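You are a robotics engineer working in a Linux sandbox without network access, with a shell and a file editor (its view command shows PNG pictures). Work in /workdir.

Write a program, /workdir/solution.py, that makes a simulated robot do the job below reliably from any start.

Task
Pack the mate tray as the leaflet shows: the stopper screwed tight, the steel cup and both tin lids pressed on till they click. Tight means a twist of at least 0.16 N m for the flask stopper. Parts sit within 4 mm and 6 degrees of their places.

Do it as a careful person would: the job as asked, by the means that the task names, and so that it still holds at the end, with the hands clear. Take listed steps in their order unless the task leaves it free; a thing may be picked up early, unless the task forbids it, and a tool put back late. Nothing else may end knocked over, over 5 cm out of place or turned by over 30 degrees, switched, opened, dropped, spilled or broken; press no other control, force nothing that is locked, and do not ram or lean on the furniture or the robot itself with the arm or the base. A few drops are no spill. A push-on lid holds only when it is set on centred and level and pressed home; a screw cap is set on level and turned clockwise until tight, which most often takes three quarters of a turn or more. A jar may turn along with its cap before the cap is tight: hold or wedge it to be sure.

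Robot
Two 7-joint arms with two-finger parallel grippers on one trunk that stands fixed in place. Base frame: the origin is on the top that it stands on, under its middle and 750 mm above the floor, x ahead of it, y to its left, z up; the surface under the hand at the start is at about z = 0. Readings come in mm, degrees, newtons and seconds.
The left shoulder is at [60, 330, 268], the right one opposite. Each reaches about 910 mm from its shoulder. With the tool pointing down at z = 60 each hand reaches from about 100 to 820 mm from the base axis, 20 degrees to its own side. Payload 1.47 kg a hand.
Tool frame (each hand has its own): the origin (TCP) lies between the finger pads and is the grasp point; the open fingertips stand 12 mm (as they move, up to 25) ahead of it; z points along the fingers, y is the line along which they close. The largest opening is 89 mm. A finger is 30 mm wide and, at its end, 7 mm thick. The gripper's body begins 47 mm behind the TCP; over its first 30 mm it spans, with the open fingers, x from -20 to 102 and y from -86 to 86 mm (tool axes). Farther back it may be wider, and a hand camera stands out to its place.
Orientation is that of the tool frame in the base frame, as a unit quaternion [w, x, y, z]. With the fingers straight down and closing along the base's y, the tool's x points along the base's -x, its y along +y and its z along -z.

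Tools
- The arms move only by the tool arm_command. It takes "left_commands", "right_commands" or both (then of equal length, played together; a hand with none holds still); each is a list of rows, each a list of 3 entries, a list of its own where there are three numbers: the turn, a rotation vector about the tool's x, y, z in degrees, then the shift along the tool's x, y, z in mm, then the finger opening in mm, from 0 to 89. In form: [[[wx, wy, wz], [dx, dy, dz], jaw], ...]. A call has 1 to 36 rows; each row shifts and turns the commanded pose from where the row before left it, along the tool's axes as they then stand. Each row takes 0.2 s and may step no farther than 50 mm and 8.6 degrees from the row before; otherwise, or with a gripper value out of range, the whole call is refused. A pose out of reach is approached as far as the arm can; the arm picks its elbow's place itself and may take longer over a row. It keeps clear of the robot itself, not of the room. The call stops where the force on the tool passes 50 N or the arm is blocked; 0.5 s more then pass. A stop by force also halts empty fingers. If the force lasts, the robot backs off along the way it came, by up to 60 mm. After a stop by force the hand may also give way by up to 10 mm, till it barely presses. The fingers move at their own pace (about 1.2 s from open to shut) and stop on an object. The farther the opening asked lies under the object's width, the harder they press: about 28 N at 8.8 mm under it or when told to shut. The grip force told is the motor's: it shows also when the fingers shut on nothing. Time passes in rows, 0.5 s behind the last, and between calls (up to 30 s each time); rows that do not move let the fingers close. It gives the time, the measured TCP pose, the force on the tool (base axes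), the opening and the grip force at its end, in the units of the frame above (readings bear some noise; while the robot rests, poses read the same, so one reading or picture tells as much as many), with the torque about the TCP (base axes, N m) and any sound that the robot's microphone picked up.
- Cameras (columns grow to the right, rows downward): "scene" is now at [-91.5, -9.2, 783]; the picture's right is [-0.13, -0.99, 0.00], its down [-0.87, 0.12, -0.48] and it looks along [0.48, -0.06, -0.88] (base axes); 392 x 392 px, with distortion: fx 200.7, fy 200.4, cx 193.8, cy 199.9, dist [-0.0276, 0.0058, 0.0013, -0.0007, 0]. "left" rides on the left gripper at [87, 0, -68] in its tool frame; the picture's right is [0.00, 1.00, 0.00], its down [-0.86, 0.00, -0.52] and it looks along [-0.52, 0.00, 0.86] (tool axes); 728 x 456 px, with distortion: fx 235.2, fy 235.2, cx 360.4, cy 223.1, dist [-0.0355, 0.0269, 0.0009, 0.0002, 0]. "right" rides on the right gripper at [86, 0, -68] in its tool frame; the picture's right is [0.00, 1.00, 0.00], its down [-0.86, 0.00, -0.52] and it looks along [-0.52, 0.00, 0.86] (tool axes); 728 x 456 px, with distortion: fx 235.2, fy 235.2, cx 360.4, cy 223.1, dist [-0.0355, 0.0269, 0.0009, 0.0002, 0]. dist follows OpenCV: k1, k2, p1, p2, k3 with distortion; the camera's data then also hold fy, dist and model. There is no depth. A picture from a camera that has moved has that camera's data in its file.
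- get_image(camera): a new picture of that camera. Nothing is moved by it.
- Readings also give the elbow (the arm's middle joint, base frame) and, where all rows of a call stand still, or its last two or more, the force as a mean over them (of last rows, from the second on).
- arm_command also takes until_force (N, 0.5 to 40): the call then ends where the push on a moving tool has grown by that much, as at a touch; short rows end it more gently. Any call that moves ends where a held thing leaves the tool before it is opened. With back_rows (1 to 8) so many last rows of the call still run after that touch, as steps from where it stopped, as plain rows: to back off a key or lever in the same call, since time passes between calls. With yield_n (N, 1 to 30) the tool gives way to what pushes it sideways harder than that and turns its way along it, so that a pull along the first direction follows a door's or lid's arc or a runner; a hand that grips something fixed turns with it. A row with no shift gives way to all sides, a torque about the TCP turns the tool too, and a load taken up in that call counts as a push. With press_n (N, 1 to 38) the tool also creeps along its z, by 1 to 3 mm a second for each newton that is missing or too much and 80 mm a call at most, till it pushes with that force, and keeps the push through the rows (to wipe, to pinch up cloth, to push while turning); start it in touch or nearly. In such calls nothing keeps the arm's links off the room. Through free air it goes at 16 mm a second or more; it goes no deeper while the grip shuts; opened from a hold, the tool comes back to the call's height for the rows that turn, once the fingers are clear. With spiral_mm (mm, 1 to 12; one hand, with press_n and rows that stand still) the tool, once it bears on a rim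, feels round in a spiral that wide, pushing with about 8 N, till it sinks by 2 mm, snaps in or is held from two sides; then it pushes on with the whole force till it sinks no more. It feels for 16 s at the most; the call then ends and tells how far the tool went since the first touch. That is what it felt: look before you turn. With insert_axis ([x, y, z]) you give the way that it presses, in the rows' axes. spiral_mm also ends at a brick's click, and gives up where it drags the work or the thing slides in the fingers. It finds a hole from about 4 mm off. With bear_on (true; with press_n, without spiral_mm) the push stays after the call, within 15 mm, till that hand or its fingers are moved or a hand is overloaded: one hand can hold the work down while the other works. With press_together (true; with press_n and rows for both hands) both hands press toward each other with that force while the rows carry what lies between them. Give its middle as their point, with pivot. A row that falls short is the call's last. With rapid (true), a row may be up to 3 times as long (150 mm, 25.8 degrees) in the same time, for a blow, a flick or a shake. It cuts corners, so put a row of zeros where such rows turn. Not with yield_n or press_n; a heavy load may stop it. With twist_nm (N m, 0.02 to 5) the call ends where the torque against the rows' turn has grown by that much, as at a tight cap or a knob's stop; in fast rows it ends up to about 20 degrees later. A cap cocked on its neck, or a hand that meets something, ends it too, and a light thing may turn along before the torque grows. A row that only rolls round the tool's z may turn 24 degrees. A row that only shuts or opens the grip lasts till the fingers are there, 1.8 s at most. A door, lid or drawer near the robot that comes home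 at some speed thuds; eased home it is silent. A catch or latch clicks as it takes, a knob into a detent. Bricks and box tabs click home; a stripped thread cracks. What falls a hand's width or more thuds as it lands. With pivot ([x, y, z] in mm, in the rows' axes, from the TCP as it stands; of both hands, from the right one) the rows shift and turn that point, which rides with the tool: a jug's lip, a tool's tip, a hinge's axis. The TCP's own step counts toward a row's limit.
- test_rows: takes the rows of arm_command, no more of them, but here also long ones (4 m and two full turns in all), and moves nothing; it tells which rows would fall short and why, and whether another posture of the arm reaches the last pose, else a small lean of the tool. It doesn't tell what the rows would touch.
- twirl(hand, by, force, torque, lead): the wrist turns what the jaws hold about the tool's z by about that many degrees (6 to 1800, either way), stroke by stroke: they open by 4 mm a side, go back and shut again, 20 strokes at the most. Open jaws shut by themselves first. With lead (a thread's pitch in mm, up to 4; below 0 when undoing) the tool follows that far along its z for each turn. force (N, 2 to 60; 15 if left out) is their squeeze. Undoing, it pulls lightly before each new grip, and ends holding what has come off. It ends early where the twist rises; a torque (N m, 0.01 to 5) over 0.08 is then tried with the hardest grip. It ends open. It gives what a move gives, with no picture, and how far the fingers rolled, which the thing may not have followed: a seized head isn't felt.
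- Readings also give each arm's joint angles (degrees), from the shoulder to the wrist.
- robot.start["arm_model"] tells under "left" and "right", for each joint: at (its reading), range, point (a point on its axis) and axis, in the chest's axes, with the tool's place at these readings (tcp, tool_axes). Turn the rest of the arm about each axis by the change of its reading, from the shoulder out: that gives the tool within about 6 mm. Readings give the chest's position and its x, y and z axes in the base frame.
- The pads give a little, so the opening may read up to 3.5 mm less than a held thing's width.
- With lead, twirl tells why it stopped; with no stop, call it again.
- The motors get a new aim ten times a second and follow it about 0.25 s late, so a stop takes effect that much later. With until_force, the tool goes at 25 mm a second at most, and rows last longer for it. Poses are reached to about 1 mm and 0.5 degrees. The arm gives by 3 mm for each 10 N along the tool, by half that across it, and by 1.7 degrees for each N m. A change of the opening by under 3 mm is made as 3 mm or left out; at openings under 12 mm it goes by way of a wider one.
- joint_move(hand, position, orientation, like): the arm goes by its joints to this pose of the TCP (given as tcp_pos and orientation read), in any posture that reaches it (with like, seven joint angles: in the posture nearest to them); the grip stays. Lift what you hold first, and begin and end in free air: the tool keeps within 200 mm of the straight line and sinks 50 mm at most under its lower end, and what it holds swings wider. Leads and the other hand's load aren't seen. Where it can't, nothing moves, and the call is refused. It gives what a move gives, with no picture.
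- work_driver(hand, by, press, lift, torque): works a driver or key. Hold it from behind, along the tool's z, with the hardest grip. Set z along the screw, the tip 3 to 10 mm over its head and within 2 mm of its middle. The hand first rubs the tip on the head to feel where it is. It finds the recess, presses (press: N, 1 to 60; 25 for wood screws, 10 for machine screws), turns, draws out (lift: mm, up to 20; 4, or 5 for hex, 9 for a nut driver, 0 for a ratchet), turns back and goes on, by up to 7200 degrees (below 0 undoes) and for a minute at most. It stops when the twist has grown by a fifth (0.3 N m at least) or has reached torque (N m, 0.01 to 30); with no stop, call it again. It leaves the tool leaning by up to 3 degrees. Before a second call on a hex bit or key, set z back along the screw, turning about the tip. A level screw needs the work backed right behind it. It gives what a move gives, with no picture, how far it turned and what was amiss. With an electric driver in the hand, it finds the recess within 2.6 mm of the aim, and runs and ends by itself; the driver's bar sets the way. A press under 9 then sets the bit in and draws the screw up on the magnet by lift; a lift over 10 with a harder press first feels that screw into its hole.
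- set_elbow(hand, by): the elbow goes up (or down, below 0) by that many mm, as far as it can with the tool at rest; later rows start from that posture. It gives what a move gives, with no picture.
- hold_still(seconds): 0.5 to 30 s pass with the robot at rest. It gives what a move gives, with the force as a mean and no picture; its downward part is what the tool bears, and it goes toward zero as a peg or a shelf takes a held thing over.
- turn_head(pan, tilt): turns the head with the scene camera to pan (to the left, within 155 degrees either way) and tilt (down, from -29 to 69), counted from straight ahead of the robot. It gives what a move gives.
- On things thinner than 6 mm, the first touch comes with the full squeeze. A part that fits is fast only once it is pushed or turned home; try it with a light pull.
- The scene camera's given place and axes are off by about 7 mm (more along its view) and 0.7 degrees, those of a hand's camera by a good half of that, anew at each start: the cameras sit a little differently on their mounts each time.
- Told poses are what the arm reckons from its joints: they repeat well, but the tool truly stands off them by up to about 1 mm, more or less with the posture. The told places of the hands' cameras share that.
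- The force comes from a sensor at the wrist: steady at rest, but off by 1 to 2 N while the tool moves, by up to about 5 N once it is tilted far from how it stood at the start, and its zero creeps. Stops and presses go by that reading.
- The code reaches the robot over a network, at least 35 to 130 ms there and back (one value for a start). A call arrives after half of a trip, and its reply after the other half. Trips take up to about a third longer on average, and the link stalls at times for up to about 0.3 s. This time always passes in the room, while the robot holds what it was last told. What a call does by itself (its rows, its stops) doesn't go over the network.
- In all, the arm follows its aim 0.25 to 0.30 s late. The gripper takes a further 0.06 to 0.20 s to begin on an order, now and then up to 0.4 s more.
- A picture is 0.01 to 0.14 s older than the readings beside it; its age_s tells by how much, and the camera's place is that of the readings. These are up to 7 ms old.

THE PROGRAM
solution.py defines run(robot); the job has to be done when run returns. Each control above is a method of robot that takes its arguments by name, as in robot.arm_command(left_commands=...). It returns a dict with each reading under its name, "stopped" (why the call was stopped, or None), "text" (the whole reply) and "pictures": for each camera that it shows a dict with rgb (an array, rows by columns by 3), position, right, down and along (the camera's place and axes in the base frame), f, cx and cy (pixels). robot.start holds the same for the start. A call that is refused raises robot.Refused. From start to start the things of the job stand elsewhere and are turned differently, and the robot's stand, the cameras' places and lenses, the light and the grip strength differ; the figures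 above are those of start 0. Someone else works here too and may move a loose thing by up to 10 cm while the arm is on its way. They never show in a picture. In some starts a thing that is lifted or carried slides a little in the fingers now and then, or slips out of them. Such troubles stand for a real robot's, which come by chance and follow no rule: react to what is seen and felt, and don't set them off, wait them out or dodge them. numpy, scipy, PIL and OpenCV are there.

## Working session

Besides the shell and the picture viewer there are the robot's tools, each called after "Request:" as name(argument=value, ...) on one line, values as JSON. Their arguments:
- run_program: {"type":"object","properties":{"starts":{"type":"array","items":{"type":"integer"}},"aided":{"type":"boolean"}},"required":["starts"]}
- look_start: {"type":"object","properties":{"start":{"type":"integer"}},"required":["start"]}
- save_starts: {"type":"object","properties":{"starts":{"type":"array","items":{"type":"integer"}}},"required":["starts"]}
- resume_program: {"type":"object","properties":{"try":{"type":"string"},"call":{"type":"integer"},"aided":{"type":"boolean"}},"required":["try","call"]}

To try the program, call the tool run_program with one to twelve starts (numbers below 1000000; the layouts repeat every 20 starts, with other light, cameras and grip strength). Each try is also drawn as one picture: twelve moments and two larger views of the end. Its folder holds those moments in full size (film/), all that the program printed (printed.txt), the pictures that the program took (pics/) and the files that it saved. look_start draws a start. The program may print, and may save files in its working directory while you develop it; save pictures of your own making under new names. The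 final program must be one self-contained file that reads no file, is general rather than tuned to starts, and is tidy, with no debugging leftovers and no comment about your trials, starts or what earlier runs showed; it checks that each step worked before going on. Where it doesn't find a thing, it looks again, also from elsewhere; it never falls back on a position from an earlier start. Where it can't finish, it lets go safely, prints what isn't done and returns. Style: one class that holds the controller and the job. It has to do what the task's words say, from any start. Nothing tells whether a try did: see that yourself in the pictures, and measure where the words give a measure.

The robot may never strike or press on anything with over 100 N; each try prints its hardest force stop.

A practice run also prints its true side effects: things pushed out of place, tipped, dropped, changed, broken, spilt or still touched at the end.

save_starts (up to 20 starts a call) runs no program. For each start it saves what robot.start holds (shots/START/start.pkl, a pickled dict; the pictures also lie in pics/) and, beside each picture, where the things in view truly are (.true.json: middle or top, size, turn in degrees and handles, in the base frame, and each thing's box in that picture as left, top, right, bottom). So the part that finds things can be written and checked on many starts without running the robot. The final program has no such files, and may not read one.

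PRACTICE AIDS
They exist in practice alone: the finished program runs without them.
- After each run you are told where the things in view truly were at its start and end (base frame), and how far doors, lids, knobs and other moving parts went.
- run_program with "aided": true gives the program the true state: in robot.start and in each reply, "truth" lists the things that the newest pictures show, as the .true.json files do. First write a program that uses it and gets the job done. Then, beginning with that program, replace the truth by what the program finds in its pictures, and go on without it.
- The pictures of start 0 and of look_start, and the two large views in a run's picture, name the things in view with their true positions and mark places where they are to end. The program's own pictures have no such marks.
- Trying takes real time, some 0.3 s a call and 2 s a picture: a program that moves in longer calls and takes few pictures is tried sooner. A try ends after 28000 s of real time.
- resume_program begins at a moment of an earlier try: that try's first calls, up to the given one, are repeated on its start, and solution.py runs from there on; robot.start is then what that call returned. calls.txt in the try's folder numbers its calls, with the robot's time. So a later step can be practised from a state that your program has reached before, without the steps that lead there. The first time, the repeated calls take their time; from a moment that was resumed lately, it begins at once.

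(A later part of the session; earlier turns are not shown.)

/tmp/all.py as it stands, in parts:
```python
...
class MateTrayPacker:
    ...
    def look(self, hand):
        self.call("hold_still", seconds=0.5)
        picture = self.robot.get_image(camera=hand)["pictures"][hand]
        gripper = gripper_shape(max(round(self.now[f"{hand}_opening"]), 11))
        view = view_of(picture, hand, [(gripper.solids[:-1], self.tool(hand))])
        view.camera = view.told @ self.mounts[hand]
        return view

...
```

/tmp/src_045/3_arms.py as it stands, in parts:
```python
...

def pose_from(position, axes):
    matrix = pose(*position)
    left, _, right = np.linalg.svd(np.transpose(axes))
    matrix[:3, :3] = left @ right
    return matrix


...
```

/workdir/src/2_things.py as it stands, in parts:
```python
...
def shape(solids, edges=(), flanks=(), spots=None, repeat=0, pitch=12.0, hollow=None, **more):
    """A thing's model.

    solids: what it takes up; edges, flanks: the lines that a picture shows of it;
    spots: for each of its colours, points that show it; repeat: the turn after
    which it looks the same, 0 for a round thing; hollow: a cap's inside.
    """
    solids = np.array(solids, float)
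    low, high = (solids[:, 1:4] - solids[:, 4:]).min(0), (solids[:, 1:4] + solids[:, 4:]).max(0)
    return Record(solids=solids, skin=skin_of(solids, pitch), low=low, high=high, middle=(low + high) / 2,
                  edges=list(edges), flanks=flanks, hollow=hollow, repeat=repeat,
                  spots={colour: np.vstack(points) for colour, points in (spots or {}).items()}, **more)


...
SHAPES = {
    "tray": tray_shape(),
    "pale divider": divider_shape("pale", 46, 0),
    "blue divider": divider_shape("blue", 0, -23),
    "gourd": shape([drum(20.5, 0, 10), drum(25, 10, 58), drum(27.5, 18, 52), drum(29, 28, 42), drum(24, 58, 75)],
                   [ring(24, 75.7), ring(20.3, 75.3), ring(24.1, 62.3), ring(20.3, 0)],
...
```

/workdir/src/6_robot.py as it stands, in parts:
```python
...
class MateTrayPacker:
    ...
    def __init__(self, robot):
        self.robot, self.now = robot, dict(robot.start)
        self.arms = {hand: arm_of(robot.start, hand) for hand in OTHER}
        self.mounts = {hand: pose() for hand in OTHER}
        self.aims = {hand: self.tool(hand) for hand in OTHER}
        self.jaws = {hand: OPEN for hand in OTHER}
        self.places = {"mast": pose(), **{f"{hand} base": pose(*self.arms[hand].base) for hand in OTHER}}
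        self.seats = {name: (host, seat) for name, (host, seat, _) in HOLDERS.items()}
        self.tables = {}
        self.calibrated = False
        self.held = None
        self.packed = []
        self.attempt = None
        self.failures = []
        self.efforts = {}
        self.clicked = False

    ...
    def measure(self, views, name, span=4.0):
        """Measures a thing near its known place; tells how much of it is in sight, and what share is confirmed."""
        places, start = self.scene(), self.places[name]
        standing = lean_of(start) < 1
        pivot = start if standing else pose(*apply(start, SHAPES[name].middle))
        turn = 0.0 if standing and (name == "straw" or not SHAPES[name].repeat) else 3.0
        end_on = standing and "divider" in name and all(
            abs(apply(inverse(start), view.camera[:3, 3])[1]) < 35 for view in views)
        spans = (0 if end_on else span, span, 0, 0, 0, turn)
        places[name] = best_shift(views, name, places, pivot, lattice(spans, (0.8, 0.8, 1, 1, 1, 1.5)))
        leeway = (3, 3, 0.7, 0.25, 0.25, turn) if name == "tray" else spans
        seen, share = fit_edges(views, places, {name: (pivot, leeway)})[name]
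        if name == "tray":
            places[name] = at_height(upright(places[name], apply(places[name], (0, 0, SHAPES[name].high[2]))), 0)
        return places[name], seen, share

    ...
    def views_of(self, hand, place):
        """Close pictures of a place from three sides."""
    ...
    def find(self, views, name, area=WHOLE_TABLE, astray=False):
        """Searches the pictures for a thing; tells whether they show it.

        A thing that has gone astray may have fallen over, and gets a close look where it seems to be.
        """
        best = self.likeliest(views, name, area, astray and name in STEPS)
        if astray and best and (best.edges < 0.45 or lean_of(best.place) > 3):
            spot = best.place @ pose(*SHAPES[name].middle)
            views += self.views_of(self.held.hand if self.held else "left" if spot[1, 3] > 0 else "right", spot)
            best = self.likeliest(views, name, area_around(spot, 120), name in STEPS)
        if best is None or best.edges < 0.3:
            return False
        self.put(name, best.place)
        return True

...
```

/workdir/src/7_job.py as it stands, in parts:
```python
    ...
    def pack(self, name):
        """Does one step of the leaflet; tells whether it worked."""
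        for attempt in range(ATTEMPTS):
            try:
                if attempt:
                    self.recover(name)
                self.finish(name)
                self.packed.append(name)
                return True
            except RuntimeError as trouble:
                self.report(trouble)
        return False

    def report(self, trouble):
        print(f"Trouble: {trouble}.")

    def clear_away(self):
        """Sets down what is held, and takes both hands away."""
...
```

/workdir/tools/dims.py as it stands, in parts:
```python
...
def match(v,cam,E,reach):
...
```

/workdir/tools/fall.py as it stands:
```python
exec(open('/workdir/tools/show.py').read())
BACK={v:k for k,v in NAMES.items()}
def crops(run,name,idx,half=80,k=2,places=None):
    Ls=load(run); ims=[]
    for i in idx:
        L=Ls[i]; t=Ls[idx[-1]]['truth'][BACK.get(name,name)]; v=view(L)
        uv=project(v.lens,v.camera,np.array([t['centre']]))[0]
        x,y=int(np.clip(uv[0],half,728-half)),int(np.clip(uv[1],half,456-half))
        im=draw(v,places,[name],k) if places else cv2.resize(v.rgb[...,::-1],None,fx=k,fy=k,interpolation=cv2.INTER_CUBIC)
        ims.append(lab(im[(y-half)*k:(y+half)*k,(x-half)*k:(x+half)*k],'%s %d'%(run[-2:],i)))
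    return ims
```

```bash
cd /workdir && python - <<'E'
import re
def sub(f,a,b):
    s=open(f).read(); assert s.count(a)==1,(f,a,s.count(a)); open(f,'w').write(s.replace(a,b))
sub('src/2_things.py','''                  edges=list(edges), flanks=flanks, hollow=hollow, repeat=repeat,
''','''                  edges=list(edges), flanks=flanks, hollow=hollow, repeat=repeat, is_round=bool(solids[0, 0]),
''')
sub('src/6_robot.py','''turn = 0.0 if standing and (name == "straw" or not SHAPES[name].repeat) else 3.0''','''turn = 0.0 if standing and SHAPES[name].is_round else 3.0''')
sub('src/6_robot.py','''views += self.views_of(self.held.hand if self.held else "left" if spot[1, 3] > 0 else "right", spot)''','''views += self.views_of(self.held.hand if self.held else hand_near(spot), spot)''')
sub('src/3_arms.py','''def pose_from(position, axes):''','''def hand_near(place):
    return "left" if place[1, 3] > 0 else "right"


def pose_from(position, axes):''')
sub('src/7_job.py','''            self.efforts = {}
            plan, goal = self.plan_packing''','''            self.efforts, self.attempt = {}, (hand_near(self.places[name]), self.places[name])
            plan, goal = self.plan_packing''')
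E
grep -n "attempt" src/*.py
```

```text
src/6_robot.py:48:        self.attempt = None
src/7_job.py:31:        self.attempt = hand, over(0)
src/7_job.py:45:            self.attempt = hand, self.places[name] @ grip
src/7_job.py:76:        self.attempt = taker, taking
src/7_job.py:82:        self.attempt = hand, plan.first
src/7_job.py:102:        self.attempt = hand, place @ inverse(self.held.pose)
src/7_job.py:148:        self.attempt, self.clicked = (hand, over(0)), False
src/7_job.py:294:            self.efforts, self.attempt = {}, (hand_near(self.places[name]), self.places[name])
src/7_job.py:346:        hand, spot = self.attempt
src/7_job.py:368:        self.failures.append(self.attempt)
src/7_job.py:374:        for attempt in range(ATTEMPTS):
src/7_job.py:376:                if attempt:
src/7_job.py:392:                if len(self.packed) < len(STEPS) and self.attempt:
```

```bash
cd /workdir && python - <<'E'
def sub(f,a,b):
    s=open(f).read(); assert s.count(a)==1,(f,a,s.count(a)); open(f,'w').write(s.replace(a,b))
sub('src/7_job.py','''                    break
        except RuntimeError as trouble:
            self.report(trouble)
        self.clear_away()''','''                    break
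        except Exception as trouble:
            self.report(trouble)
        self.clear_away()''')
E
python tools/build.py && python -m pyflakes solution.py; awk 'length>120' solution.py | wc -l
python - <<'E'
import ast,re
src=open('/workdir/solution.py').read(); t=ast.parse(src)
names=[n.name for n in ast.walk(t) if isinstance(n,(ast.FunctionDef,ast.ClassDef))]+[x.id for n in t.body if isinstance(n,ast.Assign) for tg in n.targets for x in ast.walk(tg) if isinstance(x,ast.Name)]+[a.asname or a.name for n in t.body if isinstance(n,(ast.Import,ast.ImportFrom)) for a in n.names]
for n in names:
    if len(re.findall(r'\b%s\b'%re.escape(n),src))<2: print('unused',n)
E
```

```text
1966 lines
0
unused __init__
unused least_squares
python3.13: No module named pyflakes
```

```bash
cd /workdir && grep -n least_squares tools/*.py dev/*.py | cut -c1-80 | head; sed -i '/^from scipy.optimize import least_squares$/d' src/1_geometry.py && python tools/build.py && python -c "
import importlib.util as u
s=u.spec_from_file_location('s','/workdir/solution.py'); m=u.module_from_spec(s); s.loader.exec_module(m); print({k:v.is_round for k,v in m.SHAPES.items()})"; cp -r src /tmp/src_046
```

```text
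tools/ba.py:3:from scipy.optimize import least_squares
tools/ba.py:35:    for fs in (2,0.4): m=least_squares(res,m,args=(pairs,),loss='
tools/dims.py:27:        r=least_squares(res,x,loss='cauchy',f_scale=max(.25,rea
1965 lines
{'tray': False, 'pale divider': False, 'blue divider': False, 'gourd': True, 'sugar tin': True, 'yerba tin': True, 'sugar lid': True, 'yerba lid': True, 'flask': True, 'stopper': True, 'cup': True, 'brush': True, 'straw': True, 'block': False, 'stand': False, 'leaflet': False, 'carton': False, 'mast': True, 'left base': True, 'left arm': False, 'right arm': False, 'wall': False, 'right base': True}
```

Request:
run_program(starts=[111,112,113,114,115,116,117,118,119,120])

```text
start 111: the program ran to its end; ended at 1279 s after 640 calls; force stops 0; side effects: none; picture: runs/046_start111/film.png
truly, at the start (base frame, mm): mate tray middle [235.0, -101.0, 22.0], turned 90.0 degrees; pale divider middle [241.0, 124.0, 29.0], turned -103.0 degrees; blue divider middle [281.0, 115.0, 29.0], turned -103.0 degrees; small gourd middle [297.0, 279.0, 38.0], turned 17.0 degrees; small yerba tin middle [307.0, -449.0, 44.0], turned -96.0 degrees; small sugar tin middle [156.0, -276.0, 44.0], turned -21.0 degrees; small flask middle [394.0, 197.0, 76.0], turned 166.0 degrees; steel straw middle [373.0, -282.0, 86.0], turned -110.0 degrees; straw brush middle [356.0, -334.0, 70.0], turned -110.0 degrees; yerba tin lid middle [107.0, -7.0, 14.0], turned -72.0 degrees; sugar tin lid middle [509.0, -423.0, 14.0], turned 8.0 degrees; flask stopper middle [211.0, 260.0, 14.0], turned -126.0 degrees; steel cup middle [361.0, 48.0, 18.0], turned -149.0 degrees; leaflet middle [568.0, -131.0, 133.0], turned -84.0 degrees; drilled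 block middle [365.0, -308.0, 20.0], turned -110.0 degrees; divider stand middle [261.0, 120.0, 9.0], turned -103.0 degrees
truly, at the end (base frame, mm): mate tray middle [234.0, -102.0, 22.0], turned 90.0 degrees; pale divider middle [234.0, -117.0, 31.0], turned -90.0 degrees; blue divider middle [234.0, -117.0, 31.0], turned -180.0 degrees; small gourd middle [267.0, -148.0, 46.0], turned 18.0 degrees; small yerba tin middle [201.0, -86.0, 52.0], turned -91.0 degrees; small sugar tin middle [266.0, -86.0, 52.0], turned -91.0 degrees; small flask middle [202.0, -149.0, 84.0], turned -160.0 degrees; steel straw middle [267.0, -29.0, 88.0], turned 90.0 degrees; straw brush middle [202.0, -29.0, 72.0], turned 90.0 degrees; yerba tin lid middle [201.0, -86.0, 100.0], turned -117.0 degrees; sugar tin lid middle [266.0, -86.0, 100.0], turned 9.0 degrees; steel cup middle [202.0, -149.0, 163.0], turned -148.0 degrees
Trouble: the right arm was stopped: stopped (right hand): the held thing left the tool; the commanded pose is now the measured one.
Trouble: the sugar lid isn't where it was expected.
Trouble: the right arm was stopped: stopped (right hand): the held thing left the tool; the commanded pose is now the measured one.
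The tray is packed.

start 112: the program ran to its end; ended at 907 s after 533 calls; force stops 0; side effects: none; picture: runs/046_start112/film.png
truly, at the start (base frame, mm): mate tray middle [367.0, 24.0, 22.0], turned 10.0 degrees; pale divider middle [293.0, 195.0, 29.0], turned -53.0 degrees; blue divider middle [325.0, 219.0, 29.0], turned -53.0 degrees; small gourd middle [466.0, 234.0, 38.0], turned -40.0 degrees; small yerba tin middle [426.0, -274.0, 44.0], turned -173.0 degrees; small sugar tin middle [320.0, -134.0, 44.0], turned 83.0 degrees; small flask middle [210.0, 366.0, 76.0], turned -91.0 degrees; steel straw middle [453.0, -143.0, 86.0], turned -78.0 degrees; straw brush middle [466.0, -196.0, 70.0], turned -78.0 degrees; yerba tin lid middle [177.0, -167.0, 14.0], turned 149.0 degrees; sugar tin lid middle [281.0, -237.0, 14.0], turned -37.0 degrees; flask stopper middle [218.0, 80.0, 14.0], turned -153.0 degrees; steel cup middle [581.0, 297.0, 18.0], turned -118.0 degrees; cracker box middle [655.0, 530.0, 53.0], turned -83.0 degrees; drilled block middle [460.0, -169.0, 20.0], turned -78.0 degrees; leaflet middle [638.0, 10.0, 133.0], turned -88.0 degrees
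truly, at the end (base frame, mm): mate tray middle [367.0, 24.0, 22.0], turned 10.0 degrees; pale divider middle [351.0, 21.0, 31.0], turned -170.0 degrees; blue divider middle [351.0, 21.0, 31.0], turned -80.0 degrees; small gourd middle [325.0, -16.0, 46.0], turned -44.0 degrees; small sugar tin middle [388.0, -6.0, 52.0], turned 11.0 degrees; small flask middle [313.0, 47.0, 84.0], turned 73.0 degrees; steel straw middle [444.0, 3.0, 88.0], turned 9.0 degrees; straw brush middle [434.0, 68.0, 72.0], turned -5.0 degrees; sugar tin lid middle [388.0, -6.0, 100.0], turned -42.0 degrees; steel cup middle [313.0, 47.0, 163.0], turned -17.0 degrees
The tray is packed.

start 113: the program ran to its end; ended at 893 s after 510 calls; force stops 0; side effects: none; picture: runs/046_start113/film.png
truly, at the start (base frame, mm): mate tray middle [338.0, -82.0, 22.0], turned -87.0 degrees; pale divider middle [246.0, 132.0, 29.0], turned -91.0 degrees; blue divider middle [286.0, 131.0, 29.0], turned -91.0 degrees; small gourd middle [374.0, 288.0, 38.0], turned 12.0 degrees; small yerba tin middle [480.0, -223.0, 44.0], turned 32.0 degrees; small sugar tin middle [507.0, -481.0, 44.0], turned 35.0 degrees; small flask middle [131.0, -121.0, 76.0], turned 143.0 degrees; steel straw middle [471.0, -304.0, 86.0], turned -92.0 degrees; straw brush middle [470.0, -358.0, 70.0], turned -92.0 degrees; yerba tin lid middle [392.0, -224.0, 14.0], turned -89.0 degrees; sugar tin lid middle [335.0, -385.0, 14.0], turned -76.0 degrees; flask stopper middle [237.0, -225.0, 14.0], turned 23.0 degrees; steel cup middle [541.0, 254.0, 18.0], turned -88.0 degrees; drilled block middle [471.0, -331.0, 20.0], turned -92.0 degrees; leaflet middle [649.0, -75.0, 133.0], turned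 -90.0 degrees; divider stand middle [266.0, 131.0, 9.0], turned -91.0 degrees
truly, at the end (base frame, mm): mate tray middle [339.0, -82.0, 22.0], turned -87.0 degrees; pale divider middle [338.0, -66.0, 31.0], turned -87.0 degrees; blue divider middle [338.0, -65.0, 31.0], turned -177.0 degrees; small gourd middle [305.0, -35.0, 46.0], turned -60.0 degrees; small yerba tin middle [372.0, -97.0, 52.0], turned 93.0 degrees; small sugar tin middle [308.0, -99.0, 52.0], turned 92.0 degrees; small flask middle [368.0, -32.0, 84.0], turned -147.0 degrees; steel straw middle [309.0, -156.0, 88.0], turned -87.0 degrees; straw brush middle [374.0, -154.0, 72.0], turned -87.0 degrees; yerba tin lid middle [372.0, -97.0, 100.0], turned -41.0 degrees; sugar tin lid middle [308.0, -99.0, 100.0], turned -14.0 degrees; steel cup middle [368.0, -32.0, 163.0], turned 82.0 degrees
Trouble: the cup isn't where it was expected.
The tray is packed.

start 114: the program ran to its end; ended at 1130 s after 653 calls; force stops 0; side effects: none; picture: runs/046_start114/film.png
truly, at the start (base frame, mm): mate tray middle [432.0, 118.0, 22.0], turned 89.0 degrees; pale divider middle [181.0, 83.0, 29.0], turned -92.0 degrees; blue divider middle [221.0, 82.0, 29.0], turned -92.0 degrees; small gourd middle [204.0, 351.0, 38.0], turned -149.0 degrees; small yerba tin middle [323.0, -215.0, 44.0], turned 61.0 degrees; small sugar tin middle [294.0, -461.0, 44.0], turned -71.0 degrees; small flask middle [344.0, 258.0, 76.0], turned -100.0 degrees; steel straw middle [460.0, -234.0, 86.0], turned -75.0 degrees; straw brush middle [476.0, -286.0, 70.0], turned -75.0 degrees; yerba tin lid middle [271.0, -343.0, 14.0], turned -167.0 degrees; sugar tin lid middle [228.0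, -119.0, 14.0], turned -44.0 degrees; flask stopper middle [249.0, 189.0, 14.0], turned 7.0 degrees; steel cup middle [339.0, -31.0, 18.0], turned 16.0 degrees; leaflet middle [633.0, -33.0, 133.0], turned -93.0 degrees; divider stand middle [201.0, 82.0, 9.0], turned -92.0 degrees; drilled block middle [468.0, -260.0, 20.0], turned -75.0 degrees
truly, at the end (base frame, mm): mate tray middle [432.0, 119.0, 22.0], turned 89.0 degrees; pale divider middle [432.0, 103.0, 31.0], turned -91.0 degrees; blue divider middle [432.0, 103.0, 31.0], turned 179.0 degrees; small gourd middle [463.0, 70.0, 46.0], turned 165.0 degrees; small yerba tin middle [400.0, 136.0, 52.0], turned 88.0 degrees; small sugar tin middle [465.0, 134.0, 52.0], turned -87.0 degrees; small flask middle [399.0, 72.0, 84.0], turned -82.0 degrees; steel straw middle [466.0, 191.0, 88.0], turned 81.0 degrees; straw brush middle [401.0, 192.0, 72.0], turned 77.0 degrees; yerba tin lid middle [400.0, 136.0, 100.0], turned 42.0 degrees; sugar tin lid middle [465.0, 134.0, 100.0], turned -45.0 degrees; steel cup middle [399.0, 72.0, 163.0], turned 125.0 degrees
Trouble: the blue divider doesn't go into the tray.
Trouble: the left hand fell short: stopped in row 5 (left hand): the held thing left the tool; the commanded pose is now the measured one.
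The tray is packed.

start 115: the program ran to its end; ended at 953 s after 534 calls; force stops 0; side effects: none; picture: runs/046_start115/film.png
truly, at the start (base frame, mm): mate tray middle [353.0, 15.0, 22.0], turned -72.0 degrees; pale divider middle [165.0, 175.0, 29.0], turned -93.0 degrees; blue divider middle [205.0, 173.0, 29.0], turned -93.0 degrees; small gourd middle [307.0, 393.0, 38.0], turned 3.0 degrees; small yerba tin middle [171.0, -79.0, 44.0], turned 50.0 degrees; small sugar tin middle [275.0, -144.0, 44.0], turned 173.0 degrees; small flask middle [513.0, 391.0, 76.0], turned 56.0 degrees; steel straw middle [397.0, -190.0, 86.0], turned -88.0 degrees; straw brush middle [399.0, -244.0, 70.0], turned -88.0 degrees; yerba tin lid middle [171.0, -255.0, 14.0], turned -127.0 degrees; sugar tin lid middle [394.0, -337.0, 14.0], turned 129.0 degrees; flask stopper middle [101.0, 35.0, 14.0], turned 180.0 degrees; steel cup middle [321.0, 237.0, 18.0], turned 52.0 degrees; leaflet middle [598.0, 68.0, 133.0], turned -85.0 degrees; drilled block middle [398.0, -217.0, 20.0], turned -88.0 degrees; divider stand middle [185.0, 174.0, 9.0], turned -93.0 degrees
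truly, at the end (base frame, mm): mate tray middle [353.0, 15.0, 22.0], turned -72.0 degrees; pale divider middle [348.0, 30.0, 31.0], turned -72.0 degrees; blue divider middle [348.0, 30.0, 31.0], turned -162.0 degrees; small gourd middle [307.0, 52.0, 46.0], turned -70.0 degrees; small yerba tin middle [389.0, 9.0, 52.0], turned 107.0 degrees; small sugar tin middle [327.0, -11.0, 52.0], turned 109.0 degrees; small flask middle [369.0, 71.0, 84.0], turned 124.0 degrees; steel straw middle [344.0, -65.0, 88.0], turned -72.0 degrees; straw brush middle [406.0, -45.0, 72.0], turned -87.0 degrees; yerba tin lid middle [389.0, 9.0, 100.0], turned -18.0 degrees; sugar tin lid middle [327.0, -11.0, 100.0], turned 41.0 degrees; steel cup middle [369.0, 71.0, 163.0], turned 56.0 degrees
Trouble: the sugar tin isn't where it was expected.
The tray is packed.

start 116: the program ran to its end; ended at 966 s after 553 calls; force stops 0; side effects: none; picture: runs/046_start116/film.png
truly, at the start (base frame, mm): mate tray middle [297.0, 11.0, 22.0], turned 99.0 degrees; pale divider middle [174.0, 252.0, 29.0], turned -122.0 degrees; blue divider middle [208.0, 231.0, 29.0], turned -122.0 degrees; small gourd middle [94.0, 102.0, 38.0], turned -29.0 degrees; small yerba tin middle [148.0, -103.0, 44.0], turned 4.0 degrees; small sugar tin middle [226.0, -267.0, 44.0], turned 107.0 degrees; small flask middle [395.0, 282.0, 76.0], turned -127.0 degrees; steel straw middle [374.0, -244.0, 86.0], turned -53.0 degrees; straw brush middle [408.0, -287.0, 70.0], turned -53.0 degrees; yerba tin lid middle [512.0, -351.0, 14.0], turned 148.0 degrees; sugar tin lid middle [404.0, -154.0, 14.0], turned -132.0 degrees; flask stopper middle [433.0, 134.0, 14.0], turned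 -157.0 degrees; steel cup middle [282.0, 455.0, 18.0], turned 70.0 degrees; leaflet middle [592.0, -13.0, 133.0], turned -89.0 degrees; cracker box middle [605.0, 480.0, 53.0], turned -83.0 degrees; drilled block middle [391.0, -265.0, 20.0], turned -53.0 degrees
truly, at the end (base frame, mm): mate tray middle [297.0, 11.0, 22.0], turned 99.0 degrees; pale divider middle [300.0, -5.0, 31.0], turned -81.0 degrees; blue divider middle [300.0, -5.0, 31.0], turned -171.0 degrees; small gourd middle [337.0, -32.0, 46.0], turned -35.0 degrees; small yerba tin middle [264.0, 22.0, 52.0], turned -81.0 degrees; small sugar tin middle [326.0, 32.0, 52.0], turned 100.0 degrees; small flask middle [274.0, -40.0, 84.0], turned -98.0 degrees; steel straw middle [318.0, 88.0, 88.0], turned 99.0 degrees; straw brush middle [255.0, 77.0, 72.0], turned 85.0 degrees; yerba tin lid middle [264.0, 22.0, 100.0], turned -173.0 degrees; sugar tin lid middle [326.0, 32.0, 100.0], turned -137.0 degrees; steel cup middle [274.0, -40.0, 163.0], turned 4.0 degrees
Trouble: the right hand fell short: None.
The tray is packed.

start 117: the program ran to its end; ended at 1730 s after 749 calls; force stops 0; side effects: none; picture: runs/046_start117/film.png
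truly, at the start (base frame, mm): mate tray middle [239.0, -189.0, 22.0], turned -25.0 degrees; pale divider middle [363.0, 108.0, 29.0], turned -86.0 degrees; blue divider middle [403.0, 110.0, 29.0], turned -86.0 degrees; small gourd middle [107.0, 121.0, 38.0], turned 60.0 degrees; small yerba tin middle [152.0, -430.0, 44.0], turned 120.0 degrees; small sugar tin middle [297.0, -547.0, 44.0], turned 130.0 degrees; small flask middle [112.0, -27.0, 76.0], turned 11.0 degrees; steel straw middle [391.0, -339.0, 86.0], turned -72.0 degrees; straw brush middle [409.0, -390.0, 70.0], turned -72.0 degrees; yerba tin lid middle [271.0, -384.0, 14.0], turned -51.0 degrees; sugar tin lid middle [556.0, -513.0, 14.0], turned -164.0 degrees; flask stopper middle [460.0, -111.0, 14.0], turned 104.0 degrees; steel cup middle [532.0, 189.0, 18.0], turned 77.0 degrees; divider stand middle [383.0, 109.0, 9.0], turned -86.0 degrees; drilled block middle [401.0, -364.0, 20.0], turned -72.0 degrees; leaflet middle [632.0, -157.0, 133.0], turned -87.0 degrees
truly, at the end (base frame, mm): mate tray middle [239.0, -189.0, 22.0], turned -25.0 degrees; pale divider middle [225.0, -182.0, 31.0], turned 155.0 degrees; blue divider middle [225.0, -182.0, 31.0], turned -115.0 degrees; small gourd middle [181.0, -196.0, 46.0], turned 20.0 degrees; small yerba tin middle [268.0, -166.0, 52.0], turned 153.0 degrees; small sugar tin middle [240.0, -226.0, 52.0], turned 154.0 degrees; small flask middle [208.0, -140.0, 84.0], turned -10.0 degrees; steel straw middle [391.0, -339.0, 86.0], turned -72.0 degrees; straw brush middle [409.0, -390.0, 70.0], turned -72.0 degrees; yerba tin lid middle [268.0, -166.0, 100.0], turned 5.0 degrees; sugar tin lid middle [240.0, -226.0, 100.0], turned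 -69.0 degrees; steel cup middle [206.0, -140.0, 168.0], turned 5.0 degrees
Trouble: the yerba lid isn't where it was expected.
Trouble: the cup isn't where it was expected.
Trouble: neither hand can get hold of the cup.
Trouble: neither hand can get hold of the cup.
Trouble: neither hand can get hold of the cup.
Trouble: neither hand can get hold of the cup.
Trouble: neither hand can get hold of the cup.
Trouble: neither hand can get hold of the cup.
Trouble: neither hand can get hold of the cup.
Trouble: the fingers didn't get the cup.
Trouble: neither hand can get hold of the cup.
Not packed: cup, brush, straw.

start 118: the program ran to its end; ended at 955 s after 520 calls; force stops 0; side effects: none; picture: runs/046_start118/film.png
truly, at the start (base frame, mm): mate tray middle [179.0, -59.0, 22.0], turned 85.0 degrees; pale divider middle [227.0, 150.0, 29.0], turned -96.0 degrees; blue divider middle [266.0, 146.0, 29.0], turned -96.0 degrees; small gourd middle [405.0, 279.0, 38.0], turned -155.0 degrees; small yerba tin middle [191.0, -370.0, 44.0], turned -174.0 degrees; small sugar tin middle [348.0, -293.0, 44.0], turned 121.0 degrees; small flask middle [591.0, 223.0, 76.0], turned -140.0 degrees; steel straw middle [434.0, -233.0, 86.0], turned -75.0 degrees; straw brush middle [448.0, -285.0, 70.0], turned -75.0 degrees; yerba tin lid middle [431.0, -463.0, 14.0], turned 75.0 degrees; sugar tin lid middle [199.0, -263.0, 14.0], turned 95.0 degrees; flask stopper middle [338.0, 17.0, 14.0], turned 44.0 degrees; steel cup middle [403.0, -98.0, 18.0], turned 75.0 degrees; drilled block middle [442.0, -259.0, 20.0], turned -75.0 degrees; leaflet middle [610.0, -74.0, 133.0], turned -93.0 degrees; divider stand middle [246.0, 148.0, 9.0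], turned -96.0 degrees
truly, at the end (base frame, mm): mate tray middle [178.0, -59.0, 22.0], turned 85.0 degrees; pale divider middle [177.0, -75.0, 31.0], turned -94.0 degrees; blue divider middle [177.0, -75.0, 31.0], turned 175.0 degrees; small gourd middle [206.0, -108.0, 46.0], turned -160.0 degrees; small yerba tin middle [148.0, -40.0, 52.0], turned 88.0 degrees; small sugar tin middle [211.0, -46.0, 52.0], turned 84.0 degrees; small flask middle [143.0, -103.0, 84.0], turned -125.0 degrees; steel straw middle [217.0, 11.0, 88.0], turned 85.0 degrees; straw brush middle [153.0, 17.0, 72.0], turned 70.0 degrees; yerba tin lid middle [148.0, -40.0, 100.0], turned 160.0 degrees; sugar tin lid middle [211.0, -46.0, 100.0], turned 90.0 degrees; steel cup middle [143.0, -103.0, 163.0], turned 69.0 degrees
The tray is packed.

start 119: the program ran to its end; ended at 1407 s after 788 calls; force stops 0; side effects: none; picture: runs/046_start119/film.png
truly, at the start (base frame, mm): mate tray middle [349.0, -53.0, 22.0], turned 78.0 degrees; pale divider middle [242.0, 297.0, 29.0], turned -89.0 degrees; blue divider middle [282.0, 298.0, 29.0], turned -89.0 degrees; small gourd middle [541.0, 441.0, 38.0], turned 123.0 degrees; small yerba tin middle [177.0, 100.0, 44.0], turned -167.0 degrees; small sugar tin middle [295.0, -214.0, 44.0], turned -19.0 degrees; small flask middle [355.0, 248.0, 76.0], turned -39.0 degrees; steel straw middle [454.0, -229.0, 86.0], turned -88.0 degrees; straw brush middle [456.0, -283.0, 70.0], turned -88.0 degrees; yerba tin lid middle [90.0, -118.0, 14.0], turned 82.0 degrees; sugar tin lid middle [278.0, 105.0, 14.0], turned 144.0 degrees; flask stopper middle [476.0, 323.0, 14.0], turned -55.0 degrees; steel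 cup middle [81.0, 85.0, 18.0], turned 101.0 degrees; leaflet middle [598.0, 28.0, 133.0], turned -90.0 degrees; divider stand middle [262.0, 297.0, 9.0], turned -89.0 degrees; drilled block middle [455.0, -256.0, 20.0], turned -88.0 degrees
truly, at the end (base frame, mm): mate tray middle [347.0, -55.0, 22.0], turned 78.0 degrees; pale divider middle [344.0, -70.0, 31.0], turned 78.0 degrees; blue divider middle [344.0, -71.0, 31.0], turned -12.0 degrees; small gourd middle [369.0, -108.0, 46.0], turned 96.0 degrees; small yerba tin middle [319.0, -32.0, 52.0], turned -103.0 degrees; small sugar tin middle [381.0, -47.0, 52.0], turned -102.0 degrees; small flask middle [305.0, -94.0, 84.0], turned -47.0 degrees; steel straw middle [395.0, 10.0, 88.0], turned 86.0 degrees; straw brush middle [332.0, 24.0, 72.0], turned 65.0 degrees; yerba tin lid middle [319.0, -32.0, 100.0], turned 85.0 degrees; sugar tin lid middle [381.0, -47.0, 100.0], turned 161.0 degrees; steel cup middle [305.0, -94.0, 163.0], turned 30.0 degrees
Trouble: the blue divider doesn't go into the tray.
Trouble: the left arm was stopped: stopped (left hand): the held thing left the tool; the commanded pose is now the measured one.
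Trouble: the left hand fell short: stopped in row 5 (left hand): the held thing left the tool; the commanded pose is now the measured one.
Trouble: the left hand fell short: stopped in row 1 (left hand): the held thing left the tool; the commanded pose is now the measured one.
The tray is packed.

start 120: the program ran to its end; ended at 886 s after 507 calls; force stops 0; side effects: none; picture: runs/046_start120/film.png
truly, at the start (base frame, mm): mate tray middle [220.0, -62.0, 22.0], turned -94.0 degrees; pale divider middle [168.0, 141.0, 29.0], turned -84.0 degrees; blue divider middle [207.0, 145.0, 29.0], turned -84.0 degrees; small gourd middle [236.0, 299.0, 38.0], turned 117.0 degrees; small yerba tin middle [472.0, -152.0, 44.0], turned 26.0 degrees; small sugar tin middle [408.0, -495.0, 44.0], turned -64.0 degrees; small flask middle [417.0, 255.0, 76.0], turned 68.0 degrees; steel straw middle [360.0, -200.0, 86.0], turned -95.0 degrees; straw brush middle [356.0, -253.0, 70.0], turned -95.0 degrees; yerba tin lid middle [467.0, -324.0, 14.0], turned -89.0 degrees; sugar tin lid middle [247.0, -249.0, 14.0], turned -30.0 degrees; flask stopper middle [388.0, 130.0, 14.0], turned 39.0 degrees; steel cup middle [443.0, 5.0, 18.0], turned -22.0 degrees; drilled block middle [358.0, -227.0, 20.0], turned -95.0 degrees; leaflet middle [639.0, -50.0, 133.0], turned -90.0 degrees; divider stand middle [188.0, 143.0, 9.0], turned -84.0 degrees
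truly, at the end (base frame, mm): mate tray middle [220.0, -64.0, 22.0], turned -94.0 degrees; pale divider middle [221.0, -48.0, 31.0], turned -94.0 degrees; blue divider middle [221.0, -48.0, 31.0], turned -4.0 degrees; small gourd middle [191.0, -13.0, 46.0], turned -67.0 degrees; small yerba tin middle [251.0, -82.0, 52.0], turned 86.0 degrees; small sugar tin middle [186.0, -78.0, 52.0], turned 86.0 degrees; small flask middle [255.0, -17.0, 84.0], turned 126.0 degrees; steel straw middle [182.0, -134.0, 88.0], turned -94.0 degrees; straw brush middle [246.0, -139.0, 72.0], turned -94.0 degrees; yerba tin lid middle [251.0, -82.0, 100.0], turned -93.0 degrees; sugar tin lid middle [186.0, -78.0, 100.0], turned -4.0 degrees; steel cup middle [255.0, -17.0, 163.0], turned -25.0 degrees
The tray is packed.
```

```bash
cd /workdir; ls runs/046_start117 runs/046_start117/film; ls runs/046_start117/pics | wc -l; head -5 runs/046_start117/calls.txt | cut -c1-300; cat runs/046_start117/printed.txt | head -30
```

```text
runs/046_start117:
calls.txt
film
film.png
pics
printed.txt
solution.py

runs/046_start117/film:
00_0s.png
01_40s.png
02_135s.png
03_202s.png
04_281s.png
05_391s.png
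06_601s.png
07_829s.png
08_1025s.png
09_1215s.png
10_1505s.png
11_1730s.png
328
1 1.4 s arm_command
2 2.2 s arm_command
3 3.0 s arm_command
4 5.8 s joint_move
5 8.7 s joint_move
Trouble: the yerba lid isn't where it was expected.
Trouble: the cup isn't where it was expected.
Trouble: neither hand can get hold of the cup.
Trouble: neither hand can get hold of the cup.
Trouble: neither hand can get hold of the cup.
Trouble: neither hand can get hold of the cup.
Trouble: neither hand can get hold of the cup.
Trouble: neither hand can get hold of the cup.
Trouble: neither hand can get hold of the cup.
Trouble: the fingers didn't get the cup.
Trouble: neither hand can get hold of the cup.
Not packed: cup, brush, straw.
```

View /workdir/runs/046_start117/film.png

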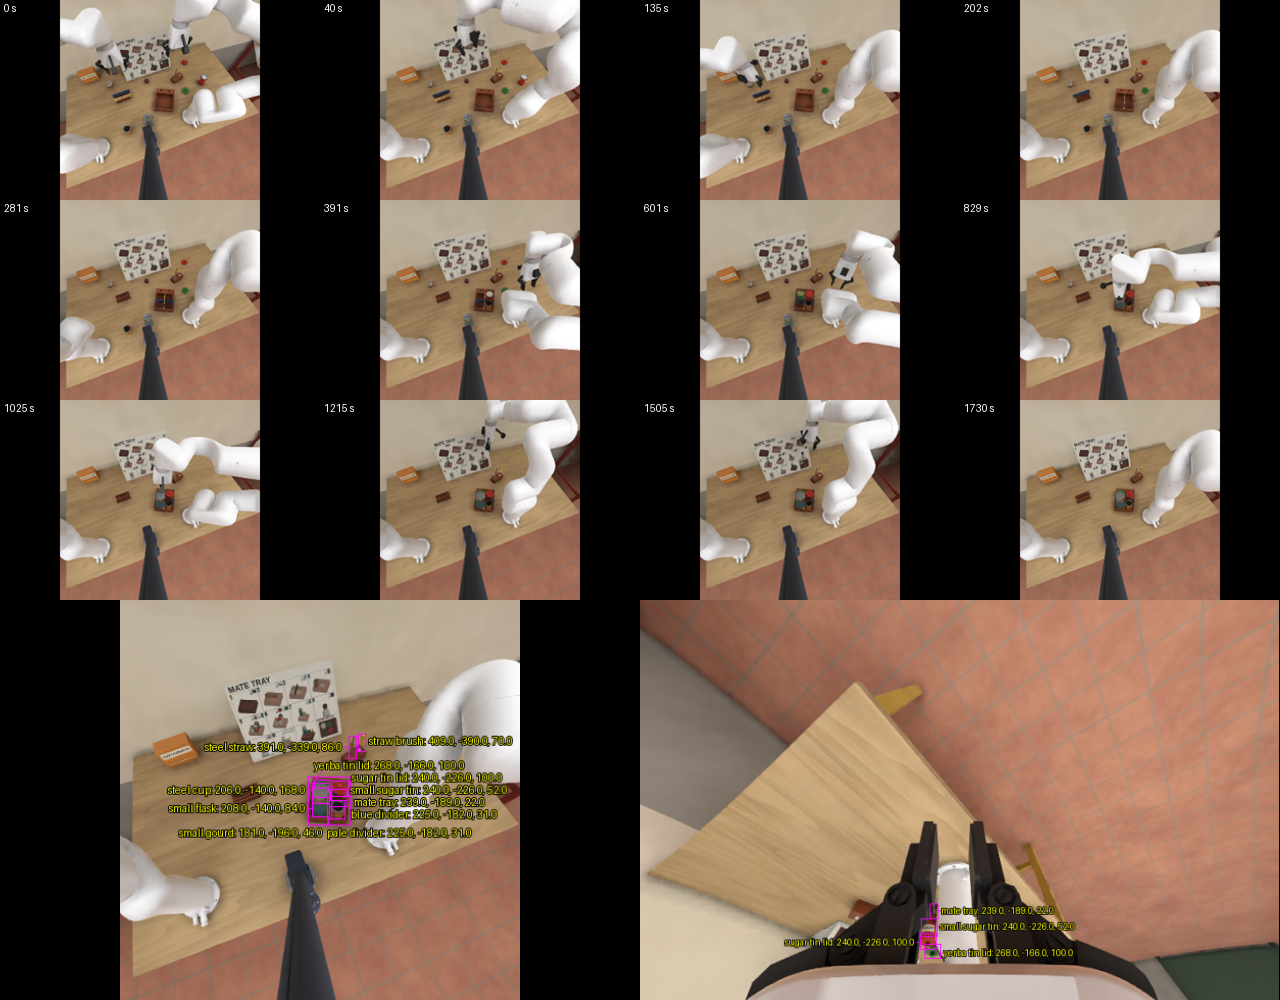

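```bash
cd /workdir && ls runs/046_start117/pics/*.png | sed 's/.*\///' | tr '\n' ' ' | tail -c 1500; echo; awk '$2>880 && $2<1130' runs/046_start117/calls.txt | awk '{printf "%s:%s:%s ", $1,$2,substr($4,1,5)}'; cat tools/c.py | head -30
```

```text
.png 268_right.png 275_right.png 287_left.png 290_left.png 294_left.png 301_left.png 304_left.png 310_left.png 324_right.png 327_right.png 331_right.png 338_right.png 341_right.png 344_right.png 348_right.png 351_right.png 355_right.png 361_right.png 373_left.png 376_left.png 380_left.png 387_left.png 390_left.png 399_left.png 411_left.png 414_left.png 418_left.png 424_left.png 427_left.png 436_left.png 443_right.png 446_right.png 451_right.png 457_right.png 460_right.png 519_left.png 522_left.png 527_left.png 533_left.png 536_left.png 547_left.png 552_left.png 555_left.png 558_left.png 565_right.png 568_right.png 571_right.png 574_right.png 577_right.png 581_right.png 587_left.png 590_left.png 593_left.png 596_left.png 602_right.png 605_right.png 608_right.png 611_right.png 615_right.png 618_right.png 621_right.png 626_right.png 629_right.png 633_right.png 636_right.png 639_right.png 642_right.png 647_right.png 651_right.png 655_right.png 658_right.png 661_right.png 665_right.png 671_right.png 674_right.png 678_right.png 681_right.png 684_right.png 688_right.png 694_right.png 697_right.png 700_right.png 703_right.png 706_right.png 710_right.png 716_right.png 719_right.png 723_right.png 726_right.png 729_right.png 733_right.png 739_right.png 742_right.png 745_right.png 748_right.png 751_right.png 754_right.png 759_right.png 762_right.png 766_right.png 769_right.png 772_right.png 775_right.png 787_right.png 790_right.png 794_right.png 798_right.png 801_right.png 804_right.png 
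460:881.3:arm_c 461:882.6:arm_c 462:884.0:arm_c 463:885.7:arm_c 464:886.6:joint 465:889.6:arm_c 466:894.6:arm_c 467:897.4:joint 468:900.6:joint 469:902.9:joint 470:906.0:joint 471:907.1:hold_ 472:907.3:get_i 473:913.9:arm_c 474:915.0:hold_ 475:915.2:get_i 476:916.1:joint 477:919.3:arm_c 478:920.5:hold_ 479:920.6:get_i 480:922.9:arm_c 481:924.6:arm_c 482:926.2:arm_c 483:928.8:joint 484:929.9:hold_ 485:930.0:get_i 486:931.3:arm_c 487:932.5:hold_ 488:932.6:get_i 489:933.6:joint 490:937.8:arm_c 491:938.8:arm_c 492:939.9:arm_c 493:941.5:arm_c 494:942.5:arm_c 495:943.6:arm_c 496:944.6:arm_c 497:946.1:arm_c 498:947.2:hold_ 499:947.3:get_i 500:948.2:joint 501:949.3:arm_c 502:952.5:joint 503:953.6:hold_ 504:953.7:get_i 505:957.1:joint 506:958.2:hold_ 507:958.3:get_i 508:963.9:joint 509:965.0:hold_ 510:965.1:get_i 511:972.9:joint 512:976.3:joint 513:979.8:joint 514:982.3:joint 515:983.4:hold_ 516:983.5:get_i 517:986.8:joint 518:987.9:hold_ 519:988.0:get_i 520:993.6:joint 521:994.7:hold_ 522:994.8:get_i 523:1012.7:joint 524:1013.8:hold_ 525:1013.9:get_i 526:1017.2:joint 527:1018.3:hold_ 528:1018.4:get_i 529:1024.0:joint 530:1025.1:hold_ 531:1025.2:get_i 532:1037.0:arm_c 533:1039.6:joint 534:1042.2:joint 535:1044.5:joint 536:1045.6:hold_ 537:1045.7:get_i 538:1047.5:joint 539:1048.6:hold_ 540:1048.7:get_i 541:1050.5:joint 542:1051.6:hold_ 543:1051.7:get_i 544:1053.3:joint 545:1054.4:hold_ 546:1054.6:get_i 547:1056.7:arm_c 548:1060.2:joint 549:1063.6:joint 550:1066.7:joint 551:1067.8:hold_ 552:1067.9:get_i 553:1069.6:joint 554:1070.7:hold_ 555:1070.8:get_i 556:1072.5:joint 557:1073.6:hold_ 558:1073.8:get_i 559:1076.1:joint 560:1077.2:hold_ 561:1077.4:get_i 562:1091.3:joint 563:1092.5:hold_ 564:1092.6:get_i 565:1096.3:joint 566:1097.4:hold_ 567:1097.5:get_i 568:1103.9:joint 569:1105.0:hold_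 570:1105.1:get_i exec(open('/workdir/tools/fall.py').read())
D=pickle.load(open('runs/fall.pkl','rb')); ims=[]
half=int(sys.argv[1])
for key in sys.argv[2:]:
    d=D[[k for k in D if key in k][0]]
    for L in d['looks']:
        v=view(L); uv=project(v.lens,v.camera,np.array([d['truth']['centre']]))[0]
        x,y=int(np.clip(uv[0],half,728-half)),int(np.clip(uv[1],half,456-half))
        ims.append(lab(cv2.resize(v.rgb[y-half:y+half,x-half:x+half,::-1],(240,240),interpolation=cv2.INTER_CUBIC),key))
mont(ims,6 if len(ims)>3 else 3,'c')
```

```bash
cd /workdir && python - <<'E'
import cv2,numpy as np
d='runs/046_start117/pics/'
ims=[]
for n in ['527_left','533_left','536_left','547_left','552_left','555_left']:
    im=cv2.imread(d+n+'.png')[40:400,184:544]; im=cv2.resize(im,(480,480)); cv2.putText(im,n,(5,20),0,.6,(0,255,255),2); ims.append(im)
cv2.imwrite('v/c.png',np.vstack([np.hstack(ims[:3]),np.hstack(ims[3:])]))
E
cat runs/046_start117/pics/547_left.json | head -c 900
```

```text
{"position": [118.8, -125.0, 314.5], "right": [0.1717, 0.9852, -0.0016], "down": [0.8426, -0.1461, 0.5183], "along": [0.5104, -0.0903, -0.8552], "f": 235.2, "cx": 360.4, "cy": 223.1, "fy": 235.2, "dist": [-0.0355, 0.0269, 0.0009, 0.0002, 0], "model": "radial", "age_s": 0.022}
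```

View /workdir/v/c.png

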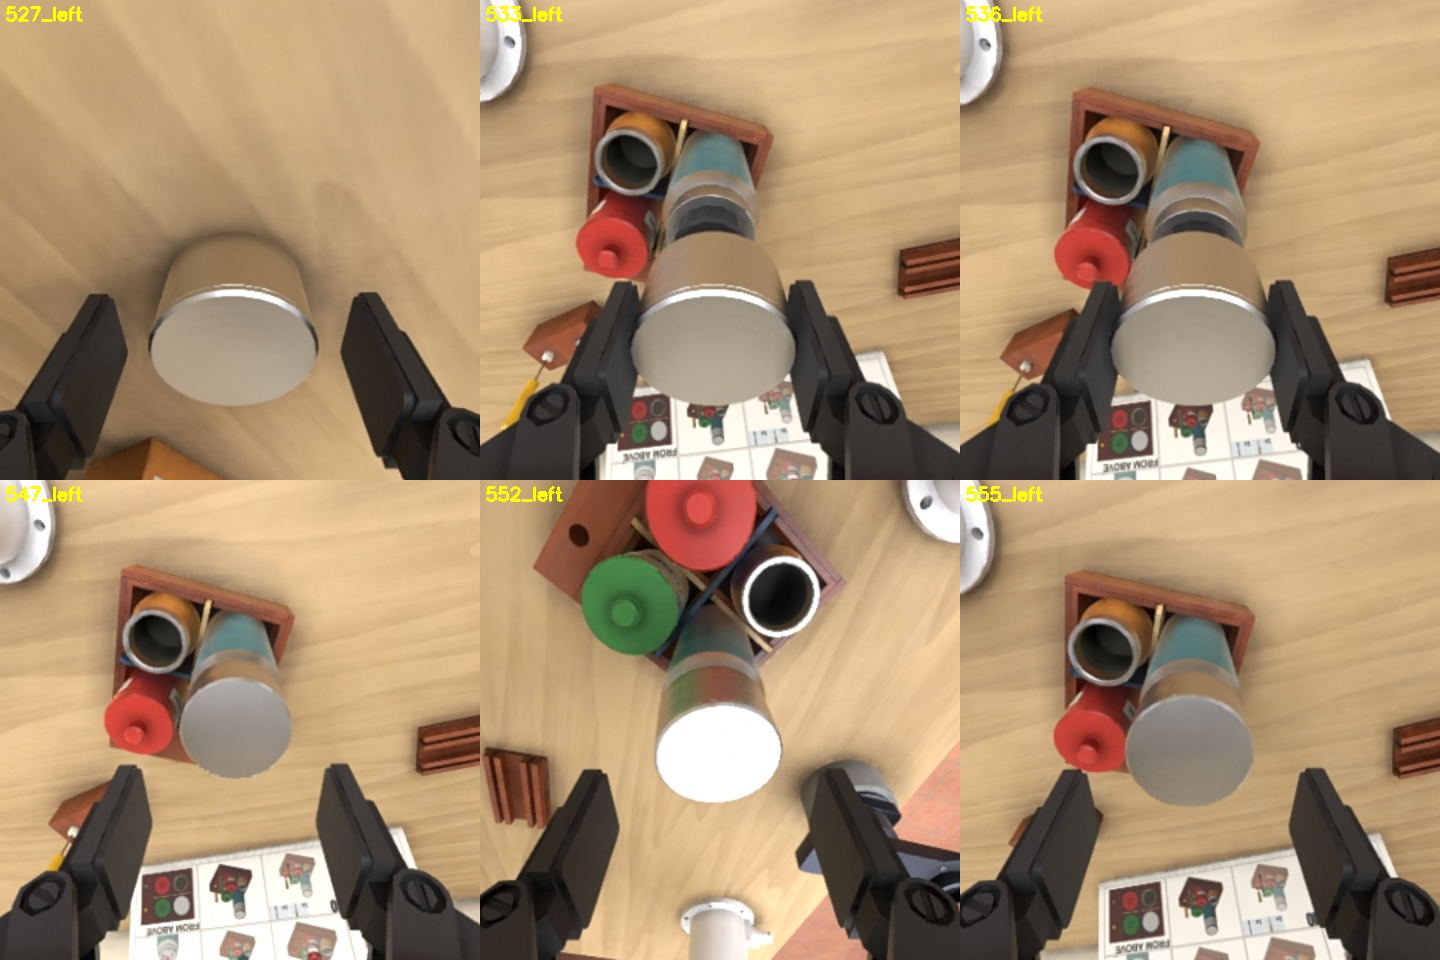

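```bash
cd /workdir && for n in "cup" "sugar lid" "yerba lid"; do echo "== $n: share/top"; for r in runs/045_* runs/039_*; do grep -aE "measure $n|top of $n" $r/log.txt | grep -a -B1 "top of" | sed -E 's/.*seen ([0-9]+) share ([0-9.]+).*/\1:\2/; s/.*top of [a-z ]* /top /' | tr '\n' ' '; echo -n "| "; done; echo; done
python - <<'E'
import re,glob,collections
S=collections.defaultdict(list)
for f in glob.glob('/workdir/runs/04[5]_*/log.txt')+glob.glob('/workdir/runs/039_*/log.txt'):
    L=open(f,errors='ignore').read().split('\n')
    step=None; ins=False
    for l in L:
        if l.startswith('=='): step=' '.join(l.split()[1:-1]); ins=False
        if 'short by' in l and ' True ' in l: ins=True
        m=re.match(r'  measure (.*) look.*seen (\d+) share ([\d.]+)',l)
        if m and ins and m[1]==step: S[step].append((float(m[3]),int(m[2]))); ins=False
for k,v in S.items(): print(k,sorted(v)[:6])
E
```

```text
== cup: share/top
78:0.81 top 1.9 | 78:0.50 top 1.1 | 78:0.82 top 1.9 | 78:0.81 top 1.5 | 78:0.77 top 1.8 | 78:0.77 top 2.1 | 78:0.81 top 2.2 | 78:0.56 top 2.0 | 78:0.77 top 2.2 | 78:0.59 top 1.7 | 78:0.82 top 1.1 | 78:0.54 top 1.8 | 78:0.78 top 1.6 | 78:0.58 top 1.8 | 78:0.58 top 2.0 | 78:0.69 top 2.2 | | 78:0.40 top 5.3 | 78:0.51 top 2.4 | 78:0.81 top 1.9 | 78:0.46 top 1.5 | | 78:0.53 top 1.8 | | 
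== sugar lid: share/top
81:0.53 top 1.9 | 81:0.42 top 1.9 | 81:0.57 top 1.8 | 81:0.47 top 1.5 | 81:0.46 top 2.0 | 81:0.37 top 1.8 | 81:0.53 top 2.1 | 81:0.85 top 1.8 | 81:0.62 top 2.3 | 81:0.84 top 1.8 | 81:0.62 top 1.2 | 81:0.65 top 1.4 | 82:0.84 top 1.5 | 82:0.74 top 1.5 | 82:0.80 top 1.7 | 82:0.76 top 1.5 | 82:0.77 top 1.7 | 82:0.66 top 1.5 | 82:0.84 top 2.3 | 82:0.68 top 2.1 | 82:0.74 top 1.8 | | 82:0.88 top 1.6 | 82:0.76 top 2.3 | 
== yerba lid: share/top
81:0.83 top 2.1 | 81:0.54 top 0.7 | 81:0.85 top 1.8 | 81:0.64 top 1.6 | 81:0.64 top 2.1 | 81:0.80 top 1.9 | 81:0.81 top 2.0 | 81:0.80 top 1.6 | 81:0.80 top 2.1 | 81:0.80 top 1.6 | 81:0.85 top 1.1 | 81:0.83 top 1.2 | 82:0.78 top 1.5 | 82:0.72 top 1.6 | 82:0.67 top 1.6 | 82:0.78 top 1.9 | | 82:0.84 top 1.7 | 82:0.72 top 2.1 | 82:0.79 top 2.3 | 82:0.83 top 1.9 | | 82:0.68 top 2.0 | 82:0.84 top 2.3 | 
pale divider [(0.75, 112), (0.76, 110), (0.76, 121), (0.79, 109), (0.79, 112), (0.82, 109)]
blue divider [(0.7, 111), (0.74, 99), (0.77, 99), (0.77, 111), (0.78, 100), (0.79, 99)]
gourd [(0.74, 144), (0.77, 145), (0.77, 146), (0.77, 149), (0.8, 150), (0.83, 148)]
sugar tin [(0.52, 211), (0.52, 216), (0.52, 217), (0.53, 220), (0.53, 231), (0.61, 218)]
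yerba tin [(0.61, 233), (0.62, 234), (0.68, 214), (0.68, 234), (0.69, 217), (0.71, 221)]
sugar lid [(0.37, 81), (0.42, 81), (0.46, 81), (0.47, 81), (0.53, 81), (0.53, 81)]
yerba lid [(0.54, 81), (0.64, 81), (0.64, 81), (0.67, 82), (0.68, 82), (0.72, 82)]
flask [(0.62, 167), (0.66, 163), (0.74, 163), (0.81, 163), (0.84, 163), (0.86, 150)]
cup [(0.4, 78), (0.46, 78), (0.5, 78), (0.51, 78), (0.53, 78), (0.54, 78)]
brush [(0.6, 88), (0.82, 88), (0.83, 88), (0.86, 88), (0.87, 83), (0.89, 83)]
straw [(0.35, 96), (0.44, 96), (0.46, 96), (0.46, 97), (0.47, 96), (0.48, 96)]
```

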